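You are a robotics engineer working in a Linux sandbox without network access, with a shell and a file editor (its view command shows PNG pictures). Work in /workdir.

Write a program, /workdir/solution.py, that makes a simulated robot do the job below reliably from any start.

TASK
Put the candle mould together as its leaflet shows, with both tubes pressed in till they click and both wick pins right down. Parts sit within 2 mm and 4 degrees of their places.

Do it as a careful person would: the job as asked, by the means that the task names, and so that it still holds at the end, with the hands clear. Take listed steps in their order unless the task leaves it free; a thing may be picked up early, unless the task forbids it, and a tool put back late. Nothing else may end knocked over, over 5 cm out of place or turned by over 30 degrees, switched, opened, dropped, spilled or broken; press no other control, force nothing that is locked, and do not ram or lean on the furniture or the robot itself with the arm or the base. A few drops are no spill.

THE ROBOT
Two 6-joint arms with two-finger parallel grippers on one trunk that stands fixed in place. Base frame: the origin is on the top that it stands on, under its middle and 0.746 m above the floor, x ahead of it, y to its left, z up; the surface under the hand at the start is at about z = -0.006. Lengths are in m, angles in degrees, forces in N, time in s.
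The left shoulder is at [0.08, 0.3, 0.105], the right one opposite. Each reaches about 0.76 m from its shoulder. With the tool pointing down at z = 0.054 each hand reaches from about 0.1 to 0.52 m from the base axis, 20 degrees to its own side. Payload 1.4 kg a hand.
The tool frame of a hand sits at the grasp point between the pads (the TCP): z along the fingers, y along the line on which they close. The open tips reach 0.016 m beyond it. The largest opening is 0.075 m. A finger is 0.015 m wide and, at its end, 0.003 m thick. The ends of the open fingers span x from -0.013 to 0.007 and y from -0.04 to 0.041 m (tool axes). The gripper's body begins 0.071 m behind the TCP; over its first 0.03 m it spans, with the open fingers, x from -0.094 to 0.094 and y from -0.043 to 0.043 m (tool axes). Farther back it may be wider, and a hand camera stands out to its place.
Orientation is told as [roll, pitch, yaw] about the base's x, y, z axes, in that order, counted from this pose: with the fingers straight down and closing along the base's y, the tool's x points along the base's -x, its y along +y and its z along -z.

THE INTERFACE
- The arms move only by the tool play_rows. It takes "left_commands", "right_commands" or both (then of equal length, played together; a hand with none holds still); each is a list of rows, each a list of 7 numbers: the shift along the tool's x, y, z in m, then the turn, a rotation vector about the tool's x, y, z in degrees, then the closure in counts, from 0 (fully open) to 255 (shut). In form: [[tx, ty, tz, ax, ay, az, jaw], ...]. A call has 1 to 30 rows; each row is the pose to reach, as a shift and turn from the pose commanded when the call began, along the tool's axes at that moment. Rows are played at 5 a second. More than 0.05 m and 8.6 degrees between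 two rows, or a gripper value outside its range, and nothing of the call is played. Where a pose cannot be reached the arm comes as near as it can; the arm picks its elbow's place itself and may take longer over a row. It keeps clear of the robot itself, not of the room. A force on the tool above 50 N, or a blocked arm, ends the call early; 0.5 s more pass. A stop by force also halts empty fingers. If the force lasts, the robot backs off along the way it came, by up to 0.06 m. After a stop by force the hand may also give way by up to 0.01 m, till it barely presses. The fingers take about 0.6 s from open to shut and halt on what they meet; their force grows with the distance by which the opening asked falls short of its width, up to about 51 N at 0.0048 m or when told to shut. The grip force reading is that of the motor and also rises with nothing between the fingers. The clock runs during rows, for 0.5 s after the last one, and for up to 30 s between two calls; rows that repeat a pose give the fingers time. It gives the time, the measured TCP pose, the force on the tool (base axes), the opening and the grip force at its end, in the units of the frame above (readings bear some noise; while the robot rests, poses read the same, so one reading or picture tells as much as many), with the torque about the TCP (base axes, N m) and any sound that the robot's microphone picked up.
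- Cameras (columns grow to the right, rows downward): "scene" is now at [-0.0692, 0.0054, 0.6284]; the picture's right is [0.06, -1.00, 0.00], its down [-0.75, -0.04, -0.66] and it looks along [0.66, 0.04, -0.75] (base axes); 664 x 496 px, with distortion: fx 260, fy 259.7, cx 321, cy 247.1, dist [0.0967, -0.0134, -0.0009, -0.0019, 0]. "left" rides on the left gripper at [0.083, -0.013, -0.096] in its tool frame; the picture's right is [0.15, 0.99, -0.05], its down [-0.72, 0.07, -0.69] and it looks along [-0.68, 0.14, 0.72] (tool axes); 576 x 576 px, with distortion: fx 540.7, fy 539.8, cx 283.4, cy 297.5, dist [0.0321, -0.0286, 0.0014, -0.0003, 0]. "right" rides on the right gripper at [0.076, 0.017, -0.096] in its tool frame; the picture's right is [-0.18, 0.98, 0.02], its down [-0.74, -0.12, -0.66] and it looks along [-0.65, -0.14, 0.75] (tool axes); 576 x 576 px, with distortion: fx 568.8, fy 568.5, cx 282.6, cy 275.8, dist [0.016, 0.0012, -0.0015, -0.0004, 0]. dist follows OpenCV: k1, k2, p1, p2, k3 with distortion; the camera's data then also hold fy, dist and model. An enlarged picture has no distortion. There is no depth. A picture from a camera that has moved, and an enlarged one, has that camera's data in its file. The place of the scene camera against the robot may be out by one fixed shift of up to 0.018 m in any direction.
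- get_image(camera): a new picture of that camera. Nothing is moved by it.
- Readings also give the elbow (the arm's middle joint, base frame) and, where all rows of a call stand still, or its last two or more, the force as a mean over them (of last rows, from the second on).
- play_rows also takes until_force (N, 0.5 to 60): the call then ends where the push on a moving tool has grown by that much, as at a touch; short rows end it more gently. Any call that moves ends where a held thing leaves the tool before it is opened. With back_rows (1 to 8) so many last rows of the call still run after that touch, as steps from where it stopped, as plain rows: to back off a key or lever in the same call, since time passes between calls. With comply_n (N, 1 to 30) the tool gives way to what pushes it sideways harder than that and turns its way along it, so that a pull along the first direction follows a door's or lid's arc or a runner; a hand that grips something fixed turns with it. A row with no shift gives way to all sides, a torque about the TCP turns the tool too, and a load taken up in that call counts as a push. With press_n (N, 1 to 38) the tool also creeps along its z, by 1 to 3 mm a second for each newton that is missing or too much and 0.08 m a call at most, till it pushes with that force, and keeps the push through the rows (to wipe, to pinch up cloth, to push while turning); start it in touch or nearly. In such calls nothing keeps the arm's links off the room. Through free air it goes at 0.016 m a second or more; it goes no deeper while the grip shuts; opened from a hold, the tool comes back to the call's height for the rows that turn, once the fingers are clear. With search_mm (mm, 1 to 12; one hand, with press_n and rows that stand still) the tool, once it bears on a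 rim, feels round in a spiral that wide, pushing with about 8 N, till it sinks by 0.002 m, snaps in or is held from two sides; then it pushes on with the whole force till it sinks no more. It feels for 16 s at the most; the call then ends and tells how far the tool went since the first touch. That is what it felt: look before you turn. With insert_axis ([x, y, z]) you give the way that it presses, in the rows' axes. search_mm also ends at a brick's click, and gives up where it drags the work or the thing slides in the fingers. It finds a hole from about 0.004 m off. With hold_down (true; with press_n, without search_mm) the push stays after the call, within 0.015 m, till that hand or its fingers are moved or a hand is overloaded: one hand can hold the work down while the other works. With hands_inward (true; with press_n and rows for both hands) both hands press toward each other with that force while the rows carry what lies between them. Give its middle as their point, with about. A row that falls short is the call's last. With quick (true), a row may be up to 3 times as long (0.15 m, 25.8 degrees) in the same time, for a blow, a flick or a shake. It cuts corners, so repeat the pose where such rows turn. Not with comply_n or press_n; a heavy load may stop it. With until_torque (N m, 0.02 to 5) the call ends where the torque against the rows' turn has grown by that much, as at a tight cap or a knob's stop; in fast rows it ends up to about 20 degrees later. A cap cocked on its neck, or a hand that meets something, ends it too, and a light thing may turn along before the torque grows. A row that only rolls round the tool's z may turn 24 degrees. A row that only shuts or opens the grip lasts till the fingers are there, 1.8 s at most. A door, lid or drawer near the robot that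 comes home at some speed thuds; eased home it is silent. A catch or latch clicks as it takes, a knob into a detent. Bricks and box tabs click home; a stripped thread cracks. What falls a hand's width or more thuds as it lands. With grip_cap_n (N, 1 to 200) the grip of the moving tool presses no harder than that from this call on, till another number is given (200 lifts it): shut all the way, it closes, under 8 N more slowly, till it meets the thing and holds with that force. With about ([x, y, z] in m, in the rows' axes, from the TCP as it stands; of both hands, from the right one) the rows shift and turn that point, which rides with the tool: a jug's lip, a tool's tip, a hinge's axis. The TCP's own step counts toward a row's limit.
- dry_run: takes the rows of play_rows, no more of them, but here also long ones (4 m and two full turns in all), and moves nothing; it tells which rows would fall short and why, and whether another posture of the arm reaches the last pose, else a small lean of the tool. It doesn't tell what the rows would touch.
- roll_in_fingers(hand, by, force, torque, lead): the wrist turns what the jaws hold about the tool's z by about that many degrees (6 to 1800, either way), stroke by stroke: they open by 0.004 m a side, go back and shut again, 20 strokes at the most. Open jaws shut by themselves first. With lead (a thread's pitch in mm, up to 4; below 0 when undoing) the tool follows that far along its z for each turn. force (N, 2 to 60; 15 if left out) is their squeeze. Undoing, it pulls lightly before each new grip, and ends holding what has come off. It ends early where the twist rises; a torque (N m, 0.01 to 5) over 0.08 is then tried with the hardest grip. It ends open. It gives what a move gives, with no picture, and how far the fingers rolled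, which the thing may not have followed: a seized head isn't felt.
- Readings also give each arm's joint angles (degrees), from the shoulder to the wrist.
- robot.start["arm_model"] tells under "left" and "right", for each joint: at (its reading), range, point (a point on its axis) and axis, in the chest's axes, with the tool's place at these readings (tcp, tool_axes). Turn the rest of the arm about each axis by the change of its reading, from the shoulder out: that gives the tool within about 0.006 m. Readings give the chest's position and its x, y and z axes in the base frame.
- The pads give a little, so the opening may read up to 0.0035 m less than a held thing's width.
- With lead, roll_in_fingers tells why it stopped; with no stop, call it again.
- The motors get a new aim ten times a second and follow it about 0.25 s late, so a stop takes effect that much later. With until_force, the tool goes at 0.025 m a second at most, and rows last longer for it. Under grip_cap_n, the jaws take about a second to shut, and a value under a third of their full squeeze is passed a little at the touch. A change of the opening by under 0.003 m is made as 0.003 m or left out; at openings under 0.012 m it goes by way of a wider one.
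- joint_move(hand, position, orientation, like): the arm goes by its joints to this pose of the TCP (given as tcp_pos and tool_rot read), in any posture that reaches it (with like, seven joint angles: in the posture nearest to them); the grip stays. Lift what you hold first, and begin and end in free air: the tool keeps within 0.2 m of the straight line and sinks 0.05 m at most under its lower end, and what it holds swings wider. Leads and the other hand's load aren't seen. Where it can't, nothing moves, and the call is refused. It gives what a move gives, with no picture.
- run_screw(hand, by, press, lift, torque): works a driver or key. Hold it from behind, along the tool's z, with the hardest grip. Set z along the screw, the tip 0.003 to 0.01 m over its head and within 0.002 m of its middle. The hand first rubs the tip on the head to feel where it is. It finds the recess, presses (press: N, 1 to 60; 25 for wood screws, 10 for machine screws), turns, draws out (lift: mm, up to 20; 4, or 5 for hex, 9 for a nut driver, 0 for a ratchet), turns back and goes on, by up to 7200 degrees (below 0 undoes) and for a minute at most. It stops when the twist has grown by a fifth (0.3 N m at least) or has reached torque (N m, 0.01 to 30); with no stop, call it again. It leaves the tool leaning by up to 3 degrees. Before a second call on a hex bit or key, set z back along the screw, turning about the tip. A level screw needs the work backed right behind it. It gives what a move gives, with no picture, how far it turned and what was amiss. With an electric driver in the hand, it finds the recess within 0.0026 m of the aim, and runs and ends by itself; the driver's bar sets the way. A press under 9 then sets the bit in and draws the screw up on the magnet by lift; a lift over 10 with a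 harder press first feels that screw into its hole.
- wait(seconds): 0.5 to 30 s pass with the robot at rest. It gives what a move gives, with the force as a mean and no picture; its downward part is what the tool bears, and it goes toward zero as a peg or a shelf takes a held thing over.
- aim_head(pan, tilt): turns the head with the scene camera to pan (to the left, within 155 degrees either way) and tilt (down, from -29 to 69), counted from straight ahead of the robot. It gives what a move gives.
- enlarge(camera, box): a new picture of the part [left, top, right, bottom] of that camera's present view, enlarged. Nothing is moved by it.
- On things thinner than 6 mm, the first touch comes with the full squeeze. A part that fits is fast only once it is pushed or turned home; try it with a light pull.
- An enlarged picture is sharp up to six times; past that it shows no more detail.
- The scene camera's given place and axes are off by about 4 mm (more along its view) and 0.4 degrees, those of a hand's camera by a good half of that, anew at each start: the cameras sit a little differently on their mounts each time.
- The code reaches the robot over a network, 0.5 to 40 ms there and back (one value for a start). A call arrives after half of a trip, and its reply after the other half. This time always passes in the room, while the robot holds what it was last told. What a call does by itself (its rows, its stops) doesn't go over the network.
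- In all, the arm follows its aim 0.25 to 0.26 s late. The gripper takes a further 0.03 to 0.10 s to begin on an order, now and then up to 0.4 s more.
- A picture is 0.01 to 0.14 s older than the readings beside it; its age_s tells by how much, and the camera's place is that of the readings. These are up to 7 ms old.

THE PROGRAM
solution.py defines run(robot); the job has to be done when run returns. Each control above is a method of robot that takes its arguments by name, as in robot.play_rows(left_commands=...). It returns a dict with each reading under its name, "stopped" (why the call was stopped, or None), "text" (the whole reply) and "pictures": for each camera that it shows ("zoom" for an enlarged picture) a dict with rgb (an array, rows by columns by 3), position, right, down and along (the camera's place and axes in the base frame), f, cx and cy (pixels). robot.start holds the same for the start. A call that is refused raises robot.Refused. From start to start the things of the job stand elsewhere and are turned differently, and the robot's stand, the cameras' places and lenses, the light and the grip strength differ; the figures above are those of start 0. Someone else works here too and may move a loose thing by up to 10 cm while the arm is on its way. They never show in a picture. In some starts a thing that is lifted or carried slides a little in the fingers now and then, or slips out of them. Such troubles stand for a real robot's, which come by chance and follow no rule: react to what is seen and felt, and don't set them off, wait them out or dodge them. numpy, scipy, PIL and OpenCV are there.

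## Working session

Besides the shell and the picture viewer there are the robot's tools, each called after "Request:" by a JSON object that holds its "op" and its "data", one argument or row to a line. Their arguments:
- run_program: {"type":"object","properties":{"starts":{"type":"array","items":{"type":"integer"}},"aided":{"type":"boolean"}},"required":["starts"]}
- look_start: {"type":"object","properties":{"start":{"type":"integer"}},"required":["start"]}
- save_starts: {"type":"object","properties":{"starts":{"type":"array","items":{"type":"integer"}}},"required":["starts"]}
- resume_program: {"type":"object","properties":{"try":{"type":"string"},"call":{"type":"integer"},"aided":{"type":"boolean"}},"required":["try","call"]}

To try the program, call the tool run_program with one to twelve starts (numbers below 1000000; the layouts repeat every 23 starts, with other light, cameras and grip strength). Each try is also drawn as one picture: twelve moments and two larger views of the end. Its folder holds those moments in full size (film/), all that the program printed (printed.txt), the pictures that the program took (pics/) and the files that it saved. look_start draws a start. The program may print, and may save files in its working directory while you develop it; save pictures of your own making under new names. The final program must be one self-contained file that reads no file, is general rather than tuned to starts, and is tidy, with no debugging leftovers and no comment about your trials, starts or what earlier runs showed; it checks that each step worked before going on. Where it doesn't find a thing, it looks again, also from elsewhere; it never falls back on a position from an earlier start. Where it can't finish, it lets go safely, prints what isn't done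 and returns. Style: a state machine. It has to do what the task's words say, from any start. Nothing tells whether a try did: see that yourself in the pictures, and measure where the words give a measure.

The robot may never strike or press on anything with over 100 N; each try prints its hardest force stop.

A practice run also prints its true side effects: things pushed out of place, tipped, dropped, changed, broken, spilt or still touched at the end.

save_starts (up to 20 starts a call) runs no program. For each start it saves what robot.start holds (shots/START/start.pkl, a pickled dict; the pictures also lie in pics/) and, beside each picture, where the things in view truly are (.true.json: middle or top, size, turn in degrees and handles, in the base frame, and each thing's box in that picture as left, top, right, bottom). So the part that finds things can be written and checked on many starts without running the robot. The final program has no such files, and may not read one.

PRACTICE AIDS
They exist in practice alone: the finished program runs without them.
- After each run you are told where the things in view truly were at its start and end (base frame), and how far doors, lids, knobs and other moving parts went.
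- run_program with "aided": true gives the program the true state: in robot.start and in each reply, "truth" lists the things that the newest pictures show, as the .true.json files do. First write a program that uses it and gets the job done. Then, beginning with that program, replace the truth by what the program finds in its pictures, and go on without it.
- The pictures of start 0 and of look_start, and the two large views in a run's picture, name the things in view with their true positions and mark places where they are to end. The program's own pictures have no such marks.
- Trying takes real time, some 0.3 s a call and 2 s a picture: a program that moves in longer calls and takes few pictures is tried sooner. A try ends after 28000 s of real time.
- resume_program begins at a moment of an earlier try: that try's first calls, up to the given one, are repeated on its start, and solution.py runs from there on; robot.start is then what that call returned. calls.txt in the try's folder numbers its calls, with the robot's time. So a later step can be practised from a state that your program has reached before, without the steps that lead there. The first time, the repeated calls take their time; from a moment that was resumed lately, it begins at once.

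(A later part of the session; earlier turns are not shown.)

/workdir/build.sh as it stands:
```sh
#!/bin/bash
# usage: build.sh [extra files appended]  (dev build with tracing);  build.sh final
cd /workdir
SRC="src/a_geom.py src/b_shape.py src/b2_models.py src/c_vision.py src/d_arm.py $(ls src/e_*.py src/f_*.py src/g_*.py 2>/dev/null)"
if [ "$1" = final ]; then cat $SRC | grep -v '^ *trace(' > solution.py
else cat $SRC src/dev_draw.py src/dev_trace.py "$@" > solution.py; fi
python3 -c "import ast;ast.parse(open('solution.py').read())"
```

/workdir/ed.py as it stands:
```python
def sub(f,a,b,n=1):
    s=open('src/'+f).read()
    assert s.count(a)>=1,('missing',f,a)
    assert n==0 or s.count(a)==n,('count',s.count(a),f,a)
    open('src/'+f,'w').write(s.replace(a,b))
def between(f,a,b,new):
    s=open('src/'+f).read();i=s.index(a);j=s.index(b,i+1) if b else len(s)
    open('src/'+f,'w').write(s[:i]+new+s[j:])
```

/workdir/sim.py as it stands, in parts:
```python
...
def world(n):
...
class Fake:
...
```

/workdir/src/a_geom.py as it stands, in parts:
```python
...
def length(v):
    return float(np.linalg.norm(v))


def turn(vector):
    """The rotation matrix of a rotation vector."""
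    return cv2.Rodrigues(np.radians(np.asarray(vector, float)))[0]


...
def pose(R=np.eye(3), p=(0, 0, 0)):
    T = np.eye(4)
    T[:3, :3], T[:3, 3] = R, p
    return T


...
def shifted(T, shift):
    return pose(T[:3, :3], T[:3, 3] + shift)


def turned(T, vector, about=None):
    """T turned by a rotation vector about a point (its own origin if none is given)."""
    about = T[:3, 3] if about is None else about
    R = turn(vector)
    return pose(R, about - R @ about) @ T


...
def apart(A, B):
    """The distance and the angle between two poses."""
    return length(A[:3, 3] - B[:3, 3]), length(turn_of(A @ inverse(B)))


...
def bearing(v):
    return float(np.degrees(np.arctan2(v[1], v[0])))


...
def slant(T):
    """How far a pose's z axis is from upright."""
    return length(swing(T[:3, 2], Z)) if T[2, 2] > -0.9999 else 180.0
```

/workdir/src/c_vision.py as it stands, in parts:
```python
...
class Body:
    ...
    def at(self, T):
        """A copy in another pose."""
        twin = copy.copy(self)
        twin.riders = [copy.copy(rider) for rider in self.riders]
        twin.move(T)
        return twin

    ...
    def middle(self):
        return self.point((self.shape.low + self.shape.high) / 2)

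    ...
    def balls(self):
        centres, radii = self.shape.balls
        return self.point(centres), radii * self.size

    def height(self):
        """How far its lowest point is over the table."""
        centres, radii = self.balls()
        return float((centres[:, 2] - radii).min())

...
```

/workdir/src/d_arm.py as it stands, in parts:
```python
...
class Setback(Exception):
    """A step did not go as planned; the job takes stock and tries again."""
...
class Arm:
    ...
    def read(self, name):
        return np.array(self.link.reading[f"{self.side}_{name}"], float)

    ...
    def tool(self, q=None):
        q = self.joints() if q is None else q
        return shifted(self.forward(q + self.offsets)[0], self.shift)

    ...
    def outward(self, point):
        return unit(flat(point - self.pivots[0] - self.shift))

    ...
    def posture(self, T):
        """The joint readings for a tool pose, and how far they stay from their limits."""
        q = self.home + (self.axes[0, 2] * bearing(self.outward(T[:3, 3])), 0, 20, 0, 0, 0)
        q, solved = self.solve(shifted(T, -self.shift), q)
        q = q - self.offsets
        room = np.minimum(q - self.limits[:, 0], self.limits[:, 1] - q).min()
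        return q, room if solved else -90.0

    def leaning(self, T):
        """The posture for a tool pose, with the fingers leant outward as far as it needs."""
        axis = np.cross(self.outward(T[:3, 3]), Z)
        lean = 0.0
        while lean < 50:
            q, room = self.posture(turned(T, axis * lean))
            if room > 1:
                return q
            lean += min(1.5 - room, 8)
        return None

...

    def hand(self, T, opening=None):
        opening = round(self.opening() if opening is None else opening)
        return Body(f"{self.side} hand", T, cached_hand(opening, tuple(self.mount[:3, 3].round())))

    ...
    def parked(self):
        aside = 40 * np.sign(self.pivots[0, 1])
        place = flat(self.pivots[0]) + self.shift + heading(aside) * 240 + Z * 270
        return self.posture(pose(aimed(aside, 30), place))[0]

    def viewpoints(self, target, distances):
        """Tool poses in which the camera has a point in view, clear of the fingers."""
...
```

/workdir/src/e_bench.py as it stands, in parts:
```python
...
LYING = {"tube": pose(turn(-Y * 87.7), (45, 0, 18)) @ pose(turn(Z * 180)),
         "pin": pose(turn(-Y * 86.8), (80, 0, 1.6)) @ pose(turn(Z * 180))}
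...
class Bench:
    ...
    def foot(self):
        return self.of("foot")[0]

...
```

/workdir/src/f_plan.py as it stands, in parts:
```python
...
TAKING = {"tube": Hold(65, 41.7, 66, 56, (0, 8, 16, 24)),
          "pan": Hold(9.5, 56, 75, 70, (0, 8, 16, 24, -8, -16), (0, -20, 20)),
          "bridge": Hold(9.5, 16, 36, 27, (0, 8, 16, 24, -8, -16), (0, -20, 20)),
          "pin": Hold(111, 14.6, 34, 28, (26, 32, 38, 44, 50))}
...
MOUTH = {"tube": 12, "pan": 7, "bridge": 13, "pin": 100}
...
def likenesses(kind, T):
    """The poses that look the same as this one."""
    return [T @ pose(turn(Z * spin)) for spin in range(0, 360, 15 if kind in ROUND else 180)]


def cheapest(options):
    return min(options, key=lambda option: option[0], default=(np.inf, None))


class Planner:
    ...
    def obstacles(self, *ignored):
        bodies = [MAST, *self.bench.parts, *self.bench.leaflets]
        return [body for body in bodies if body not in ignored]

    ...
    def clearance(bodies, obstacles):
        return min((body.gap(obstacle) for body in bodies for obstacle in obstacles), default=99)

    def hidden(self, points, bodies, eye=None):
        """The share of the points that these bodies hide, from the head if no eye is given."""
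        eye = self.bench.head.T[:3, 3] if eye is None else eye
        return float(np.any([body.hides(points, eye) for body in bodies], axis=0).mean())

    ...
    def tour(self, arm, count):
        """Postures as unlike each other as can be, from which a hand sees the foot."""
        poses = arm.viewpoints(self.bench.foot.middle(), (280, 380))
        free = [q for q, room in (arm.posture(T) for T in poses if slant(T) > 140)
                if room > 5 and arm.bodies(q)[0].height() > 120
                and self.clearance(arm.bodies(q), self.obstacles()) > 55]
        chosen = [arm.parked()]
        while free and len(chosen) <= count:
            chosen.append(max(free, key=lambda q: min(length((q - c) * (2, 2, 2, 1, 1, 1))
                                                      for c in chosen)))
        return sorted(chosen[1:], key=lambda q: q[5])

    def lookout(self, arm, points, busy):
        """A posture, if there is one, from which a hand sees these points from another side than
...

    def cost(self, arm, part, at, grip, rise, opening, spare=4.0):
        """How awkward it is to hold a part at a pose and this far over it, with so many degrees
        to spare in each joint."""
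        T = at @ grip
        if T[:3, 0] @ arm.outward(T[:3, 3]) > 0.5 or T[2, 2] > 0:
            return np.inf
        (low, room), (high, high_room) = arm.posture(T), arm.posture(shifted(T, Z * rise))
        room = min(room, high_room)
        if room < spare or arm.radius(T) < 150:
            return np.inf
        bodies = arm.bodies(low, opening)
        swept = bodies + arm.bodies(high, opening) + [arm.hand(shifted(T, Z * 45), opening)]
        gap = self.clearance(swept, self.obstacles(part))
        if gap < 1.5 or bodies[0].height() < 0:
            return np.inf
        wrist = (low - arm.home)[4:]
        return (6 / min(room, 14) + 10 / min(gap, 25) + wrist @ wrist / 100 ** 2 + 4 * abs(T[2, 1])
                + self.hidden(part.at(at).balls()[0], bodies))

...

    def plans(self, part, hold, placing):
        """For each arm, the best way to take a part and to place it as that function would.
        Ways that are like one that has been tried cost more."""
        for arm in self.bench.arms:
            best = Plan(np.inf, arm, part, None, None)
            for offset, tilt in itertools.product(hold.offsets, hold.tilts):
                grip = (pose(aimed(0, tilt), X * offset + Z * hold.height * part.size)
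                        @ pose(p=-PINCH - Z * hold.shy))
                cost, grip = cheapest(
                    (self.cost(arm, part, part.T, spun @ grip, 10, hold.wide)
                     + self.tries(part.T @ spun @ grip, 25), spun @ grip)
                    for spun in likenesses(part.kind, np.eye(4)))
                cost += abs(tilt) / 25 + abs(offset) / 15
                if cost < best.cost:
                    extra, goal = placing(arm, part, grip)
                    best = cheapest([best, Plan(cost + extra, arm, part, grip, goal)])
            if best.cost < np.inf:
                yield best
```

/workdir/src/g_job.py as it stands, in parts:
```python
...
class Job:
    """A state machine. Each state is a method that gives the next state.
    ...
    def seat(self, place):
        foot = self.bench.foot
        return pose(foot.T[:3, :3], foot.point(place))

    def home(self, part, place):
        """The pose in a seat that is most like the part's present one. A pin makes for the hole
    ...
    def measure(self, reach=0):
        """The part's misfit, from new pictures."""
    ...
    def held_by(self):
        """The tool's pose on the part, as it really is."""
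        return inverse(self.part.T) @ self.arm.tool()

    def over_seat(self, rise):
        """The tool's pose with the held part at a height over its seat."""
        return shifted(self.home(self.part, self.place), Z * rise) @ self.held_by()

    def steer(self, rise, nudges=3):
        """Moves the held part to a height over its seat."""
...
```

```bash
        clear = self.clear_of_part(seen.T @ self.grip)
        self.sight(seen, leeway, 10)
        arm.glide(shifted(seen.T @ self.grip, Z * (clear + 6)))
        if self.sight(seen, leeway, 5) > 5:
            raise Setback(f"the {seen.kind} has moved")
        arm.glide(seen.T @ self.grip, stride=6)
        for _ in range(6):
            self.sight(seen, leeway, 5)
            off = (seen.T @ self.grip - arm.tool())[:3, 3]
            trace("   off", off @ arm.tool()[:3, :3], turn_of(inverse(arm.tool()) @ seen.T @ self.grip))
            if length(off) < 1.8 and abs(off @ arm.tool()[:3, 1]) < 1:
                break
            if length(off) > 10:
                raise Setback(f"the {arm.side} hand doesn't get to the {seen.kind}")
            arm.nudge(seen.T @ self.grip, PINCH, np.array([1, 1, 1, 0.5, 0.5, 0.5]))
        arm.open_to(0)
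        trace("   gripped", arm.opening(), self.hold.width * seen.size, arm.read("gripper_force"))
        self.check_grip()
        if not self.engaged:
            self.part.T, arm.held = seen.T, self.part
            return self.lift
        self.post_watcher()
        if self.hold in PUSHING.values():
            return self.press
        arm.held = self.part
        return self.slide

    def lift(self):
        arm, part = self.arm, self.part
        in_block = part.kind == "pin" and not lies(part)
        arm.glide(shifted(arm.tool(), part.T[:3, 2] * 52 if in_block else Z * 25))
        self.sight_held()
        self.bench.glance()
        return self.carry

    def carry(self):
        arm, part = self.arm, self.part
        cost, goal = self.planner.seating(arm, part, self.held_by(), self.seat(self.place), 1.5)
        if cost == np.inf or self.place not in self.undone()[0][1]:
            return self.set_down
        over = shifted(goal, Z * (MOUTH[part.kind] * part.size + 20))
        self.planner.travel(arm, arm.reaching(over @ self.held_by()))
        self.post_watcher()
        return self.align

    def align(self):
        hover = MOUTH[self.part.kind] * self.part.size + 3.5
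        aside, rise, angle = self.measure(12)
        for attempt in range(12):
            if aside < 0.8 + 0.05 * attempt and angle < 1.2 and rise < hover + 3:
                return self.enter
            self.steer(hover)
            aside, rise, angle = self.measure()
        raise Setback(f"the {self.part.kind} doesn't come over its seat")

    def enter(self):
        """Lowers the part, without force, till it is past the mouth of its seat."""
        self.link.clicks = 0
        for depth in (7, 9):
            self.steer(MOUTH[self.part.kind] * self.part.size - depth, 0)
            self.engaged = self.entered()
            self.measure(4)
            self.engaged = self.entered()
            if self.engaged:
                return self.slide if self.part.kind == "pin" else self.lower
        raise Setback(f"the {self.part.kind} doesn't enter its seat")

    def lower(self):
        """Lowers the part in the middle of the play that its seat leaves it."""
        tube = self.part.kind == "tube"
        low = 4 if tube else 0.3
        aside, rise, angle = self.misfit()
        for attempt in range(7):
            if rise < low + 2 and aside < 0.6 + 0.08 * attempt and angle < 1.5:
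                break
            self.steer(low, 1)
            aside, rise, angle = self.measure(4)
        return self.press if tube else self.release

    def slide(self):
        """Pushes a pin down through the tight hole in the bridge, with just the force it needs."""
        force = 4
        for stroke in range(30):
            rise = (self.misfit() if stroke % 4 != 3 else self.measure(4)).rise - 7
            if rise < 0:
                return self.press
            self.arm.push(self.arm.reaching(self.over_seat(rise)), self.part.middle(), force)
            trace("   slide", force, self.arm.read("ft_force"), *self.misfit())
            force = np.clip(force + 0.3 * (self.misfit().rise - rise), 1, 20)
        raise Setback("the pin doesn't slide down")

    def press(self):
        """Pushes a tube till it clicks, or a pin till its knob is down, no harder than needed."""
        arm, part = self.arm, self.part
        home = self.over_seat(0) if arm.held else shifted(arm.tool(), -Z * (self.misfit().rise + 2))
        strongest = 42 if not arm.held else 30 if part.kind == "tube" else 22
        for force in range(6, strongest + 1, 4):
            arm.push(arm.reaching(home), part.middle(), force)
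            trace("   push", force, arm.read("ft_force"), (arm.tool() - home)[:3, 3], turn_of(arm.tool() @ inverse(home)), arm.opening())
            if part.kind == "tube" and (self.link.clicks or force == 42):
                self.clicked.append(part)
                break
            if arm.tool()[2, 3] < home[2, 3] - 4.5:
                break
            if part.kind == "pin" and force > 6 and self.measure(4).rise < 0.2:
                return self.centre if arm.held else self.release
        return self.release

    def centre(self):
        """Shifts a pin's knob, and with it bridge and pan, to the middle of their play."""
        self.arm.ease_off()
        for attempt in range(7):
            if self.measure(4).aside < 0.6 + 0.07 * attempt:
                break
            self.steer(0, 1)
        return self.release

    def release(self):
        self.let_go()
        return self.inspect

    def inspect(self):
        """Checks the new part, and the pin before it, which it may have dragged aside."""
        part, riders = self.part, self.bench.foot.riders
        self.measure(5)
        trace("RESULT", part.kind, *self.misfit())
        if part.kind == "tube" and part not in self.clicked:
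            raise Setback("the tube hasn't clicked")
        self.seated[self.place] = part
        riders.append(part)
        for place, other in self.built().items():
            if (other is part or other.kind == "pin") and not self.sits(other, place):
                riders.remove(other)
        if len(riders) <= self.most_built:
            raise Setback(f"a {part.kind} doesn't sit right")
        self.most_built, self.setbacks, self.planner.tried = len(riders), 0, []
        return self.survey

    def set_down(self):
        """Puts the held part on the table, so that it can be taken anew."""
        arm, grip = self.arm, self.held_by()
        cost, rest = self.planner.resting(arm, self.part, grip, 1.5)
        if cost == np.inf:
            raise Setback(f"there is no place to put the {self.part.kind}")
        trace("rest", cost, rest[:3, 3], slant(rest))
        self.planner.travel(arm, arm.reaching(shifted(rest @ grip, Z * 30)))
        self.sight_held()
        arm.glide(rest @ self.held_by(), stride=4)
        self.let_go()
        self.setbacks += 1
        return self.survey if self.setbacks <= self.PATIENCE else self.give_up

    def recover(self):
        """Frees the working hand. A part that is in its seat stays there."""
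        arm, part = self.arm, self.part
        arm.ease_off()
        if arm.held and not self.gripping():
            arm.held = None
            aside, rise, _ = self.misfit()
            if aside > 8:
                self.bench.parts.remove(part)
            elif not self.engaged:
                part.T = shifted(part.T, Z * (MOUTH[part.kind] * part.size - 5 - rise))
        if not arm.held:
            self.let_go()
        elif self.engaged:
            return self.release
        else:
            arm.glide(shifted(arm.tool(), Z * 20))
            self.sight_held()
        return self.survey

    def give_up(self):
        """Leaves the hands empty and clear of the work."""
        if self.arm and self.arm.held and not self.engaged:
            with contextlib.suppress(Setback):
                self.set_down()
        for step in ([self.let_go] if self.arm else []) + [self.park]:
            with contextlib.suppress(Setback):
                step()
        return self.finish

    def finish(self):
        trace("FINAL", *[(part.kind, *self.misfit(part, place)) for place, part in self.built().items()])
        for kind, places in self.undone():
            print(f"Not done: {len(places)} of {len(LEAFLET[kind])} {kind} seats still to fill.")
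        if not self.undone():
            print("The candle mould is put together.")


def run(robot):
    Job(robot).run()
E
sed -i 's/^import collections$/import collections\nimport contextlib/' src/a_geom.py
python3 - <<'E'
s=open('/workdir/sim.py').read()
s=s.replace("if l[0]=='post':o.append('(%.1f %d %d h%.1f/%.1f/%.1f)'%l[2:])","if l[0]=='post' and l[1] is None:o.append('NOPOST')\n        if l[0]=='rest':o.append('[rest %d]'%l[3])")
s=s.replace("b.confirm=lambda *a,**k:True","b.confirm=lambda *a,**k:True;b.glance=lambda:None;b.spots=[flat(p.middle()) for p in parts if p.kind!='foot']")
s=s.replace("len(job.built)==6","not job.undone()").replace("l[1][:2],l[2]","l[1][:2]+l[1][-1]*(l[1][-1] in'!_'),l[2]")
open('/workdir/sim.py','w').write(s)
E
export OMP_NUM_THREADS=1 OPENBLAS_NUM_THREADS=1; time ALL=1 timeout 570 python3 sim.py 0 22 2>&1 | sed 's/0\././g; s/ c[0-9.]* t/ /g' | cut -c1-300
```

```text
0 0  ok 50s 1395  tuL 0 tuL 0 paL 0 brL 0 piL 26 piL 26
1 0  ok 58s 1416  tuL 0 tuL 0 paL 0 brL 0 piL 26 piL 32
3 0  ok 48s 1448  tuL 0 tuL 0 paL 0 brL 8 piL 26 piR 32
2 0  ok 72s 1434 {'minute wheel': (10, 'grasp:bridge')} tuL 0 tuL 0 paL 0 brL 8 piL 32 piL 32
4 0  ok 46s 1462  tuL 0 tuL 8 paL 8 brL 8 piL 26 piL 32
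5 0  FAIL 52s 1344  tuL 0 tuL 0 paL 0 brR 8 piR 26 piR 26 [e is no place to put the p] [] [] []
6 0  ok 53s 1456  tuL 0 tuL 0 paL 0 brL 0 piR 26 piL 26
7 0  ok 46s 1372  tuL 0 tuL 8 paL 0 brL 8 piL 26 piL 26
8 0  ok 46s 1406  tuL 0 tuL 0 paL 0 brL 8 piR 32 piR 32
9 0  ok 47s 1419  tuL 0 tuL 0 paL 0 brL 0 piL 26 piL 26
10 0  ok 43s 1444  tuL 0 tuL 0 paL 0 brL 0 piL 26 piL 32
11 0  ok 41s 1441  tuL 0 tuL 0 paL 0 brL 8 piL 32 piL 32
12 0  ok 45s 1424  tuL 0 tuL 8 paL 0 brL 8 piR 26 piL 26
13 0  ok 54s 1417  tuL 0 tuL 0 paL 0 brL 0 piL 26 piL 26
14 0  ok 47s 1404  tuL 0 tuL 8 paL 8 brL 8 piR 26 piR 32
15 0  ok 44s 1451  tuL 0 tuL 0 paL 0 brL 0 piR 26 piR 32
16 0  ok 41s 1397  tuL 0 tuL 0 paL 0 brL 0 piL 26 piL 26
17 0  ok 49s 1447  tuL 0 tuL 0 paL 0 brR 16 [right arm has no clear way] brL 0 piR 26 piR 32
18 0  ok 38s 1446  tuL 0 tuL 0 paL 0 brL 0 piL 26 piR 32
19 0  ok 48s 1366  tuL 0 tuL 0 paL 0 brR 16 piR 32 piR 32
20 0  ok 40s 1407  tuL 0 tuL 8 paL 0 brR 16 piR 32 piL 26
21 0  FAIL 9s 256  tuL 0 [ube can be taken] [] [] []
22 0  FAIL 34s 1312  tuL 0 tuL 8 paL 8 brL 8 piL 32 piL 26 [e is no place to put the p] [] [] []
real	9m6.298s
user	17m36.870s
sys	0m0.839s
```

```bash
cd /workdir && python3 - <<'E'
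from ed import *
between('f_plan.py',"    def cost(","    def plans(",'''    def cost(self, arm, part, at, grip, rise, opening):
        """How awkward it is to hold a part at a pose and this far over it."""
        T = at @ grip
        if T[:3, 0] @ arm.outward(T[:3, 3]) > 0.5 or T[2, 2] > 0 or abs(T[2, 1]) > 0.3:
            return np.inf
        (low, room), (high, high_room) = arm.posture(T), arm.posture(shifted(T, Z * rise))
        room = min(room, high_room)
        if room < 1.5:
            return np.inf
        bodies = arm.bodies(low, opening)
        swept = bodies + arm.bodies(high, opening) + [arm.hand(shifted(T, Z * 45), opening)]
        gap = self.clearance(swept, self.obstacles(part))
        if gap < 1.5 or bodies[0].height() < 0:
            return np.inf
        wrist = (low - arm.home)[4:]
        return (6 / min(room, 14) + 10 / min(gap, 25) + wrist @ wrist / 100 ** 2 + 4 * abs(T[2, 1])
                + self.hidden(part.at(at).balls()[0], bodies))

    def seating(self, arm, part, grip, seat, sway=6):
        """The least awkward way to bring a part that is held so to its seat: cost and pose. It
        should be able to hover upright there, even if it sways so far between the pads."""
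        hover, options = MOUTH[part.kind] * part.size + 7, []
        if part.kind == "tube" and slant(grip) < 145:
            return np.inf, None
        for T in likenesses(part.kind, seat):
            cost = self.cost(arm, part, T, grip, min(hover, 50), TAKING[part.kind].loose)
            over = shifted(T @ grip, Z * hover)
            for angle in (-sway, 0, sway) if cost < np.inf else ():
                cost += np.clip(1 - arm.posture(turned(over, over[:3, 1] * angle))[1] / 3, 0, 5)
            options.append((cost, T))
        return cheapest(options)

    def resting(self, arm, part, grip):
        """The same for putting it on the table: upright, or else pointing away from the arm.
        A pin that can't be laid flat is set on its tip, as low as it will go."""
        rests = [(0, pose(turn(Z * yaw))) for yaw in range(0, 360, 30) if part.kind != "pin"]
        if part.kind in LYING:
            lying = LYING[part.kind] @ pose(turn(Z * -bearing(grip[:3, 2])))
            for aside, up in itertools.product((-25, 0, 25), (0, 25, 45)[:1 + 2 * (not rests)]):
                T = pose(turn(Z * aside)) @ turned(lying, Y * up)
                rests.append((6 + abs(aside) / 20 + up / 3, pose(T[:3, :3], T[:3, 3] * part.size)))
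        options = []
        for spot, (cost, T) in itertools.product(self.bench.spots, rests):
            T = pose(turn(Z * bearing(arm.outward(spot))), spot) @ T
            gap = self.clearance([part.at(T)], self.obstacles(part))
            if gap > 12:
                options.append((cost + 30 / min(gap, 40) + self.cost(arm, part, T, grip, 10, 60), T))
        return cheapest(options)

''')
between('d_arm.py',"    def leaning(","    def hand(",'''    def leaning(self, T, about=None):
        """The posture for a tool pose, with the fingers leant outward as far as it needs."""
        axis = np.cross(self.outward(T[:3, 3]), Z)
        lean = 0.0
        while lean < 50:
            q, room = self.posture(turned(T, axis * lean, about))
            if room > 1:
                return q
            lean += min(1.2 - 0.6 * room, 8)
        return None

    def reaching(self, T, about=None):
        q = self.leaning(T, about)
        if q is None:
            raise Setback(f"a pose is out of the {self.side} arm's reach")
        return q

''')
sub('g_job.py','''        return shifted(self.home(self.part, self.place), Z * rise) @ self.held_by()
''','''        T = shifted(self.home(self.part, self.place), Z * rise)
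        return self.arm.tool(self.arm.reaching(T @ self.held_by(), T[:3, 3]))
''')
sub('g_job.py',"self.seat(self.place), 1.5)","self.seat(self.place), 1)")
sub('g_job.py',"arm.reaching(over @ self.held_by()))","arm.reaching(over @ self.held_by(), over[:3, 3]))")
sub('g_job.py',"self.part, grip, 1.5)","self.part, grip)")
sub('g_job.py','''        aside, rise, angle = self.measure(12)
        for attempt in range(12):
            if aside < 0.8 + 0.05 * attempt and angle < 1.2 and rise < hover + 3:
                return self.enter
            self.steer(hover)
            aside, rise, angle = self.measure()
''','''        for attempt in range(12):
            aside, rise, _ = self.measure(0 if attempt else 12)
            _, angle = apart(self.over_seat(hover), self.arm.tool())
            if aside < 0.8 + 0.05 * attempt and angle < 1.2 and rise < hover + 3:
                return self.enter
            self.steer(hover)
''')
E
export OMP_NUM_THREADS=1 OPENBLAS_NUM_THREADS=1; (for n in 5 21; do ALL=1 python3 sim.py $n $n; done & ALL=1 python3 sim.py 22 22;  TOUR=1 V=1 python3 sim.py 17 17 | head -24; wait) 2>&1 | sed 's/ c[0-9.]* t/ /g' | cut -c1-200
```

```text
22 0  ok 39s 1408  tuL 0 tuL 8 paL 8 brL 8 piL 32 piL 32
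5 0  ok 49s 1458  tuL 0 tuL 0 paL 0 brL 0 piR 26 piR 32
== prepare
== calibrate
travel left 1 -0.05 [101.10609256130095, 76.63875782821766] [ 33.33 -40.54 119.69  77.72 100.84 -92.58]
travel left 3 -0.036138868551703104 [76.61136243216588, 74.12266712628686] [ 50.82  -2.9  104.85  72.86  97.47  41.78]
travel left 1 -0.05 [74.19505754266544, 74.12266712628686] [ 50.82  -2.9  104.85  72.86  97.47  41.78]
travel left 5 0.024844628811427086 [74.19505754266544, 55.80109717623512] [ 52.09  15.62  83.97  82.52 102.42 103.27]
travel left 3 0.0028779130766303576 [55.844571631377676, 115.38410625970232] [-40.54 -15.79  85.65  82.77  93.79  -0.03]
travel right 5 -0.05 [101.98873630326653, 63.96761103342209] [  47.76  -11.68  109.05   49.81   94.35 -111.8 ]
travel right 1 0.04337915824026102 [63.96760253806494, 57.5917302163062] [ 33.82  12.61  81.39  77.27  76.89 -83.11]
travel right 1 0.009106928166118501 [57.59394521754039, 75.44164316371692] [ 64.52   4.77  84.79  77.75 108.83 -45.91]
travel right 1 0.024586837988661292 [75.43353142453923, 62.67587249187122] [ 47.66 -19.53 120.05  51.21  72.19  32.28]
travel right 3 -0.05 [62.68339398975152, 107.38381303433573] [-39.6  -15.21  85.53  80.33  94.55  -1.86]
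== choose
chosen tube left 1.7126761914623312 0.0 (-34.0, 0, 14.0) [-0.87  0.5  71.1 ]
== approach
travel left 1 -0.05 [115.38515719729537, 24.496703126918803] [-12.03  -6.27 113.97  74.93  93.78  -4.51]
== grasp
== lift
== carry
travel left 3 -0.05 [24.120948700613447, 20.93984607586822] [32.91 21.66 82.81 81.15 93.4   7.42]
post [ 36.67   0.06  97.04  58.94  79.98 -96.96]
travel right 1 -0.05 [107.38613856152665, 40.62085316618219] [ 36.67   0.06  97.04  58.94  79.98 -96.96]
== align
== enter
21 0  ok 46s 1408 {'minute wheel': (14, 'grasp:bridge')} tuL 0 tuL 0 paL 8 brL 0 piL 26 piL 26
```

```bash
cd /workdir && python3 - <<'E'
from ed import *
between('f_plan.py',"        poses = arm.viewpoints(self.bench.foot.middle()","    def lookout(",'''        poses = arm.viewpoints(self.bench.foot.middle() + Z * 25, (270, 320, 380))
        free = [q for q, room in (arm.posture(T) for T in poses if slant(T) > 138 and T[2, 3] > 135)
                if room > 5 and self.clearance(arm.bodies(q), self.obstacles()) > 55]
        chosen = [arm.parked()]
        for _ in free[:count]:
            chosen.append(max(free, key=lambda q: min(length((q - c) * (2, 2, 2, 1, 1, 1))
                                                      for c in chosen)))
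        return sorted(chosen[1:], key=lambda q: q[5])

''')
E
cat > t_tour.py <<'E'
exec(open('sim.py').read().split("if __name__=='__main__':\n    from mul")[0])
for n in range(int(sys.argv[1]),23,2):
    parts,leaf,clutter,z0=world(n);job=Job(Fake(n));job.bench.parts=parts;job.bench.leaflets=leaf;t=time.time();o=[]
    for a in job.arms:
        Q=job.planner.tour(a,4);o+=[len(job.planner.tour(a,15)),[int(180-slant(a.tool(q))) for q in Q],int(min(job.planner.clearance(a.bodies(q),clutter) for q in Q))]
    print(n,*o,'%.1f'%(time.time()-t))
E
export OMP_NUM_THREADS=1 OPENBLAS_NUM_THREADS=1; (python3 t_tour.py 0 & python3 t_tour.py 1; wait)
```

```text
1 12 [16, 26, 33, 22] 92 15 [26, 13, 32, 21] 50 4.0
3 15 [28, 26, 33, 22] 61 15 [15, 41, 40, 20] 44 4.8
5 14 [33, 33, 22, 27] 157 15 [41, 36, 22, 33] 44 5.1
7 15 [30, 30, 7, 30] 96 15 [41, 41, 26, 34] 43 4.0
9 15 [25, 34, 34, 11] 84 15 [34, 21, 34, 25] 48 4.0
11 15 [28, 30, 30, 15] 179 15 [17, 41, 33, 33] 50 4.5
13 2 [19, 7] 103 14 [15, 37, 18, 28] 41 3.5
15 15 [37, 28, 32, 20] 98 15 [20, 35, 21, 25] 43 4.5
17 15 [35, 26, 34, 20] 95 15 [33, 7, 35, 13] 53 3.7
19 14 [16, 31, 27, 17] 52 15 [30, 30, 39, 17] 48 4.6
21 4 [11, 22, 22, 35] 146 15 [30, 38, 12, 39] 47 4.1
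0 9 [25, 33, 33, 19] 86 15 [29, 10, 40, 18] 47 4.2
2 4 [17, 16, 29, 16] 167 15 [38, 36, 32, 13] 42 4.3
4 15 [38, 20, 32, 31] 62 15 [17, 37, 30, 24] 53 4.8
6 7 [33, 16, 22, 16] 157 15 [34, 37, 37, 17] 44 4.5
8 15 [23, 33, 35, 24] 156 15 [39, 22, 9, 38] 40 4.5
10 1 [15] 297 15 [18, 39, 40, 18] 52 3.7
12 15 [39, 10, 40, 18] 103 15 [29, 29, 30, 30] 41 5.1
14 15 [30, 28, 31, 18] 146 15 [34, 22, 35, 22] 40 4.7
16 15 [23, 32, 19, 27] 158 15 [29, 41, 23, 26] 44 4.3
18 12 [31, 20, 31, 29] 144 15 [17, 38, 32, 21] 50 3.8
20 15 [32, 32, 28, 24] 54 15 [35, 26, 34, 31] 41 4.1
22 15 [16, 38, 30, 26] 62 15 [25, 41, 35, 30] 41 3.7
```

```bash
cd /workdir && python3 - <<'E'
from ed import *
sub('f_plan.py',"        poses = arm.viewpoints(self.bench.foot.middle() + Z * 25, (270, 320, 380))\n",'''        middle = np.mean([part.middle() for part in self.bench.parts], axis=0)
        poses = [T for target in np.linspace(self.bench.foot.middle() + Z * 25, middle, 3)
                 for T in arm.viewpoints(target, (270, 320, 380))]
''')
sub('f_plan.py',"from which a hand sees the foot.","from which a hand sees the kit.")
E
export OMP_NUM_THREADS=1 OPENBLAS_NUM_THREADS=1; (python3 t_tour.py 0 & python3 t_tour.py 1; wait) | awk '$2<15 || $7<45 || $13<40'; ./build.sh
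```

```text
3 15 [26, 26, 33, 33] 41 15 [41, 15, 40, 32] 44 13.7
```

Request:
{"op": "run_program", "data": {
  "starts": [4,8,17,2,13,21]
}}

```text
start 4: the program ran to its end; ended at 702 s after 460 calls; force stops 0; side effects: none; picture: runs/018_start4/film.png
truly, at the start (base frame, m): candle mould foot middle [0.339, 0.05, 0.01], turned -75.0 degrees; copper pouring pan middle [0.471, 0.198, 0.008], turned -92.0 degrees; wooden wick bridge middle [0.212, -0.085, 0.006], turned -12.0 degrees; wick pin middle [0.447, -0.014, 0.066], turned -103.0 degrees; wick pin middle [0.436, -0.066, 0.066], turned -103.0 degrees; tin mould tube middle [0.227, 0.136, 0.04], turned -125.0 degrees; tin mould tube middle [0.35, 0.306, 0.04], turned -83.0 degrees; blue steel anchor middle [0.39, -0.33, 0.032], turned -100.0 degrees; escape wheel middle [0.406, -0.244, 0.032], turned -100.0 degrees; small wheel middle [0.309, -0.317, 0.032], turned -100.0 degrees; minute wheel middle [0.324, -0.228, 0.032], turned -100.0 degrees; peg board middle [0.305, -0.271, 0.011], turned -100.0 degrees; great wheel middle [0.224, -0.257, 0.032], turned -100.0 degrees; clock back plate middle [0.305, -0.473, 0.052], turned -101.0 degrees; clockwork leaflet middle [0.53, -0.518, 0.124], turned -100.0 degrees; wick pin block middle [0.444, -0.038, 0.018], turned -13.0 degrees
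truly, at the end (base frame, m): candle mould foot middle [0.339, 0.05, 0.01], turned -75.0 degrees; copper pouring pan middle [0.339, 0.049, 0.102], turned -75.0 degrees; wooden wick bridge middle [0.339, 0.05, 0.109], turned -75.0 degrees; wick pin middle [0.33, 0.085, 0.076], turned -132.0 degrees; wick pin middle [0.348, 0.014, 0.076], turned -145.0 degrees; tin mould tube middle [0.348, 0.015, 0.054], turned -144.0 degrees; tin mould tube middle [0.33, 0.085, 0.054], turned -113.0 degrees; clock back plate middle [0.305, -0.473, 0.052], turned -101.0 degrees; small wheel middle [0.309, -0.317, 0.032], turned -100.0 degrees; blue steel anchor middle [0.39, -0.33, 0.032], turned -100.0 degrees; great wheel middle [0.224, -0.257, 0.032], turned -100.0 degrees; peg board middle [0.305, -0.271, 0.011], turned -100.0 degrees; minute wheel middle [0.324, -0.228, 0.032], turned -100.0 degrees; clock dial middle [0.303, -0.657, 0.002], turned -127.0 degrees; clockwork leaflet middle [0.53, -0.518, 0.124], turned -100.0 degrees; escape wheel middle [0.406, -0.244, 0.032], turned -100.0 degrees
The candle mould is put together.

start 8: the program ran to its end; ended at 690 s after 456 calls; force stops 0; side effects: none; picture: runs/018_start8/film.png
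truly, at the start (base frame, m): candle mould foot middle [0.26, 0.041, 0.013], turned -100.0 degrees; copper pouring pan middle [0.439, 0.19, 0.011], turned -86.0 degrees; wooden wick bridge middle [0.193, -0.071, 0.009], turned -43.0 degrees; wick pin middle [0.374, 0.029, 0.068], turned -81.0 degrees; wick pin middle [0.384, -0.021, 0.068], turned -81.0 degrees; tin mould tube middle [0.309, 0.198, 0.042], turned -109.0 degrees; tin mould tube middle [0.332, 0.264, 0.042], turned -126.0 degrees; escape wheel middle [0.376, -0.251, 0.035], turned -108.0 degrees; blue steel anchor middle [0.349, -0.334, 0.034], turned -108.0 degrees; minute wheel middle [0.297, -0.224, 0.035], turned -108.0 degrees; small wheel middle [0.27, -0.311, 0.035], turned -108.0 degrees; peg board middle [0.272, -0.264, 0.014], turned -108.0 degrees; great wheel middle [0.194, -0.239, 0.035], turned -108.0 degrees; clockwork leaflet middle [0.48, -0.533, 0.126], turned -102.0 degrees; clock back plate middle [0.232, -0.478, 0.062], turned -110.0 degrees; wick pin block middle [0.38, 0.003, 0.02], turned 9.0 degrees
truly, at the end (base frame, m): candle mould foot middle [0.26, 0.041, 0.013], turned -100.0 degrees; copper pouring pan middle [0.26, 0.041, 0.103], turned -100.0 degrees; wooden wick bridge middle [0.26, 0.04, 0.111], turned -99.0 degrees; wick pin middle [0.254, 0.005, 0.078], turned -19.0 degrees; wick pin middle [0.266, 0.075, 0.078], turned -29.0 degrees; tin mould tube middle [0.254, 0.006, 0.056], turned -147.0 degrees; tin mould tube middle [0.266, 0.076, 0.056], turned 155.0 degrees; clock back plate middle [0.232, -0.478, 0.062], turned -110.0 degrees; small wheel middle [0.27, -0.311, 0.035], turned -108.0 degrees; blue steel anchor middle [0.349, -0.334, 0.034], turned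 -108.0 degrees; clockwork leaflet middle [0.48, -0.533, 0.126], turned -102.0 degrees; peg board middle [0.272, -0.264, 0.014], turned -108.0 degrees; great wheel middle [0.194, -0.239, 0.035], turned -108.0 degrees; minute wheel middle [0.297, -0.224, 0.035], turned -108.0 degrees; escape wheel middle [0.376, -0.251, 0.035], turned -108.0 degrees; clock dial middle [0.224, -0.688, 0.004], turned -107.0 degrees
The candle mould is put together.

start 17: the program ran to its end; ended at 461 s after 334 calls; force stops 0; side effects: none; picture: runs/018_start17/film.png
truly, at the start (base frame, m): candle mould foot middle [0.303, 0.093, 0.006], turned -116.0 degrees; copper pouring pan middle [0.391, 0.237, 0.004], turned -57.0 degrees; wooden wick bridge middle [0.154, 0.113, 0.002], turned 18.0 degrees; wick pin middle [0.412, 0.051, 0.056], turned -91.0 degrees; wick pin middle [0.413, 0.008, 0.056], turned -91.0 degrees; tin mould tube middle [0.262, 0.214, 0.032], turned -71.0 degrees; tin mould tube middle [0.254, 0.343, 0.032], turned -143.0 degrees; blue steel anchor middle [0.405, -0.273, 0.03], turned -93.0 degrees; small wheel middle [0.32, -0.271, 0.031], turned -93.0 degrees; escape wheel middle [0.41, -0.183, 0.031], turned -93.0 degrees; peg board middle [0.31, -0.223, 0.009], turned -93.0 degrees; minute wheel middle [0.325, -0.177, 0.031], turned -93.0 degrees; great wheel middle [0.226, -0.219, 0.031], turned -93.0 degrees; clockwork leaflet middle [0.564, -0.441, 0.12], turned -93.0 degrees; clock back plate middle [0.286, -0.447, 0.058], turned -83.0 degrees; candle mould leaflet middle [0.572, 0.11, 0.12], turned -93.0 degrees
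truly, at the end (base frame, m): candle mould foot middle [0.303, 0.093, 0.006], turned -116.0 degrees; copper pouring pan middle [0.303, 0.094, 0.087], turned 64.0 degrees; wooden wick bridge middle [0.303, 0.094, 0.094], turned -116.0 degrees; wick pin middle [0.412, 0.051, 0.056], turned -91.0 degrees; wick pin middle [0.413, 0.008, 0.056], turned -91.0 degrees; tin mould tube middle [0.289, 0.065, 0.045], turned -82.0 degrees; tin mould tube middle [0.317, 0.122, 0.045], turned -170.0 degrees; clock back plate middle [0.286, -0.447, 0.058], turned -83.0 degrees; small wheel middle [0.32, -0.271, 0.031], turned -93.0 degrees; great wheel middle [0.226, -0.219, 0.031], turned -93.0 degrees; blue steel anchor middle [0.405, -0.273, 0.03], turned -93.0 degrees; clock dial middle [0.372, -0.637, 0.0], turned -84.0 degrees; peg board middle [0.31, -0.223, 0.009], turned -93.0 degrees; clockwork leaflet middle [0.564, -0.441, 0.12], turned -93.0 degrees; minute wheel middle [0.325, -0.177, 0.031], turned -93.0 degrees; escape wheel middle [0.41, -0.183, 0.031], turned -93.0 degrees
Setback in grasp: the left hand doesn't see the tube
Setback in choose: no pin can be taken
Setback in choose: no pin can be taken
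Setback in choose: no pin can be taken
Setback in choose: no pin can be taken
Setback in choose: no pin can be taken
Setback in choose: no pin can be taken
Setback in choose: no pin can be taken
Setback in choose: no pin can be taken
Setback in choose: no pin can be taken
Setback in choose: no pin can be taken
Setback in choose: no pin can be taken
Setback in choose: no pin can be taken
Setback in choose: no pin can be taken
Not done: 2 of 2 pin seats still to fill.

start 2: the program ran to its end; ended at 930 s after 592 calls; force stops 0; side effects: none; picture: runs/018_start2/film.png
truly, at the start (base frame, m): candle mould foot middle [0.233, 0.084, 0.01], turned -103.0 degrees; copper pouring pan middle [0.431, 0.231, 0.008], turned -101.0 degrees; wooden wick bridge middle [0.298, -0.082, 0.006], turned -31.0 degrees; wick pin middle [0.377, 0.113, 0.065], turned -104.0 degrees; wick pin middle [0.367, 0.065, 0.065], turned -104.0 degrees; tin mould tube middle [0.246, 0.249, 0.039], turned -94.0 degrees; tin mould tube middle [0.294, 0.328, 0.039], turned -125.0 degrees; blue steel anchor middle [0.388, -0.289, 0.034], turned -95.0 degrees; escape wheel middle [0.396, -0.194, 0.036], turned -95.0 degrees; small wheel middle [0.298, -0.283, 0.036], turned -95.0 degrees; minute wheel middle [0.306, -0.184, 0.036], turned -95.0 degrees; peg board middle [0.289, -0.233, 0.012], turned -95.0 degrees; clockwork leaflet middle [0.535, -0.459, 0.133], turned -95.0 degrees; clock back plate middle [0.281, -0.437, 0.056], turned -93.0 degrees; wick pin block middle [0.373, 0.088, 0.017], turned -14.0 degrees; great wheel middle [0.2, -0.225, 0.036], turned -95.0 degrees
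truly, at the end (base frame, m): candle mould foot middle [0.233, 0.084, 0.01], turned -103.0 degrees; copper pouring pan middle [0.232, 0.085, 0.099], turned -103.0 degrees; wooden wick bridge middle [0.231, 0.084, 0.106], turned -103.0 degrees; wick pin middle [0.24, 0.119, 0.074], turned -175.0 degrees; wick pin middle [0.224, 0.05, 0.074], turned 135.0 degrees; tin mould tube middle [0.225, 0.05, 0.053], turned -137.0 degrees; tin mould tube middle [0.24, 0.119, 0.053], turned -164.0 degrees; clock back plate middle [0.281, -0.437, 0.056], turned -93.0 degrees; small wheel middle [0.298, -0.283, 0.036], turned -95.0 degrees; blue steel anchor middle [0.388, -0.289, 0.034], turned -95.0 degrees; clock dial middle [0.315, -0.624, 0.002], turned -48.0 degrees; clockwork leaflet middle [0.535, -0.459, 0.133], turned -95.0 degrees; great wheel middle [0.2, -0.225, 0.036], turned -95.0 degrees; peg board middle [0.289, -0.233, 0.012], turned -95.0 degrees; minute wheel middle [0.306, -0.184, 0.036], turned -95.0 degrees; escape wheel middle [0.396, -0.194, 0.036], turned -95.0 degrees
Setback in inspect: the tube hasn't clicked
Setback in inspect: a pin doesn't sit right
Setback in inspect: a pin doesn't sit right
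The candle mould is put together.

start 13: the program ran to its end; ended at 711 s after 453 calls; force stops 0; side effects: none; picture: runs/018_start13/film.png
truly, at the start (base frame, m): candle mould foot middle [0.236, 0.112, 0.011], turned -94.0 degrees; copper pouring pan middle [0.398, 0.259, 0.009], turned -82.0 degrees; wooden wick bridge middle [0.17, -0.068, 0.007], turned -38.0 degrees; wick pin middle [0.344, 0.105, 0.065], turned -85.0 degrees; wick pin middle [0.348, 0.055, 0.065], turned -85.0 degrees; tin mould tube middle [0.308, 0.231, 0.039], turned -81.0 degrees; tin mould tube middle [0.224, 0.233, 0.039], turned -98.0 degrees; blue steel anchor middle [0.393, -0.286, 0.036], turned -93.0 degrees; small wheel middle [0.307, -0.283, 0.035], turned -93.0 degrees; escape wheel middle [0.399, -0.196, 0.035], turned -93.0 degrees; minute wheel middle [0.313, -0.189, 0.035], turned -93.0 degrees; peg board middle [0.298, -0.235, 0.013], turned -93.0 degrees; clockwork leaflet middle [0.544, -0.455, 0.127], turned -94.0 degrees; clock back plate middle [0.287, -0.45, 0.053], turned -94.0 degrees; great wheel middle [0.212, -0.23, 0.035], turned -93.0 degrees; candle mould leaflet middle [0.569, 0.129, 0.127], turned -92.0 degrees
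truly, at the end (base frame, m): candle mould foot middle [0.236, 0.112, 0.011], turned -94.0 degrees; copper pouring pan middle [0.237, 0.112, 0.098], turned -94.0 degrees; wooden wick bridge middle [0.236, 0.112, 0.106], turned -94.0 degrees; wick pin middle [0.234, 0.077, 0.074], turned -166.0 degrees; wick pin middle [0.239, 0.146, 0.074], turned -151.0 degrees; tin mould tube middle [0.239, 0.146, 0.053], turned -84.0 degrees; tin mould tube middle [0.234, 0.077, 0.053], turned -160.0 degrees; clock back plate middle [0.287, -0.45, 0.053], turned -94.0 degrees; small wheel middle [0.307, -0.283, 0.035], turned -93.0 degrees; blue steel anchor middle [0.393, -0.286, 0.036], turned -93.0 degrees; clock dial middle [0.307, -0.64, 0.003], turned -48.0 degrees; great wheel middle [0.212, -0.23, 0.035], turned -93.0 degrees; clockwork leaflet middle [0.544, -0.455, 0.127], turned -94.0 degrees; peg board middle [0.298, -0.235, 0.013], turned -93.0 degrees; minute wheel middle [0.313, -0.189, 0.035], turned -93.0 degrees; escape wheel middle [0.399, -0.196, 0.035], turned -93.0 degrees
Setback in grasp: the left hand doesn't see the bridge
The candle mould is put together.

start 21: the program ran to its end; ended at 666 s after 427 calls; force stops 0; side effects: none; picture: runs/018_start21/film.png
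truly, at the start (base frame, m): candle mould foot middle [0.228, 0.093, 0.007], turned -81.0 degrees; copper pouring pan middle [0.382, 0.227, 0.005], turned -57.0 degrees; wooden wick bridge middle [0.309, -0.074, 0.003], turned 9.0 degrees; wick pin middle [0.381, 0.103, 0.06], turned -122.0 degrees; wick pin middle [0.355, 0.061, 0.06], turned -122.0 degrees; tin mould tube middle [0.205, 0.28, 0.034], turned -115.0 degrees; tin mould tube middle [0.364, 0.373, 0.034], turned -61.0 degrees; small wheel middle [0.358, -0.246, 0.031], turned -84.0 degrees; blue steel anchor middle [0.442, -0.235, 0.031], turned -84.0 degrees; clock back plate middle [0.383, -0.41, 0.052], turned -79.0 degrees; peg board middle [0.342, -0.201, 0.009], turned -84.0 degrees; escape wheel middle [0.434, -0.146, 0.031], turned -84.0 degrees; minute wheel middle [0.349, -0.153, 0.031], turned -84.0 degrees; great wheel middle [0.258, -0.21, 0.031], turned -84.0 degrees; candle mould leaflet middle [0.56, 0.147, 0.123], turned -86.0 degrees; wick pin block middle [0.366, 0.083, 0.014], turned -32.0 degrees
truly, at the end (base frame, m): candle mould foot middle [0.228, 0.093, 0.007], turned -81.0 degrees; copper pouring pan middle [0.228, 0.093, 0.093], turned -81.0 degrees; wooden wick bridge middle [0.227, 0.094, 0.1], turned -81.0 degrees; wick pin middle [0.233, 0.06, 0.069], turned 171.0 degrees; wick pin middle [0.222, 0.127, 0.069], turned 174.0 degrees; tin mould tube middle [0.223, 0.126, 0.048], turned -136.0 degrees; tin mould tube middle [0.234, 0.059, 0.048], turned -158.0 degrees; clock back plate middle [0.383, -0.41, 0.052], turned -79.0 degrees; small wheel middle [0.358, -0.246, 0.031], turned -84.0 degrees; clock dial middle [0.445, -0.569, -0.001], turned -50.0 degrees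; great wheel middle [0.258, -0.21, 0.031], turned -84.0 degrees; blue steel anchor middle [0.442, -0.235, 0.031], turned -84.0 degrees; peg board middle [0.342, -0.201, 0.009], turned -84.0 degrees; minute wheel middle [0.349, -0.153, 0.031], turned -84.0 degrees; clockwork leaflet middle [0.625, -0.377, 0.123], turned -84.0 degrees; escape wheel middle [0.434, -0.146, 0.031], turned -84.0 degrees
The candle mould is put together.
```

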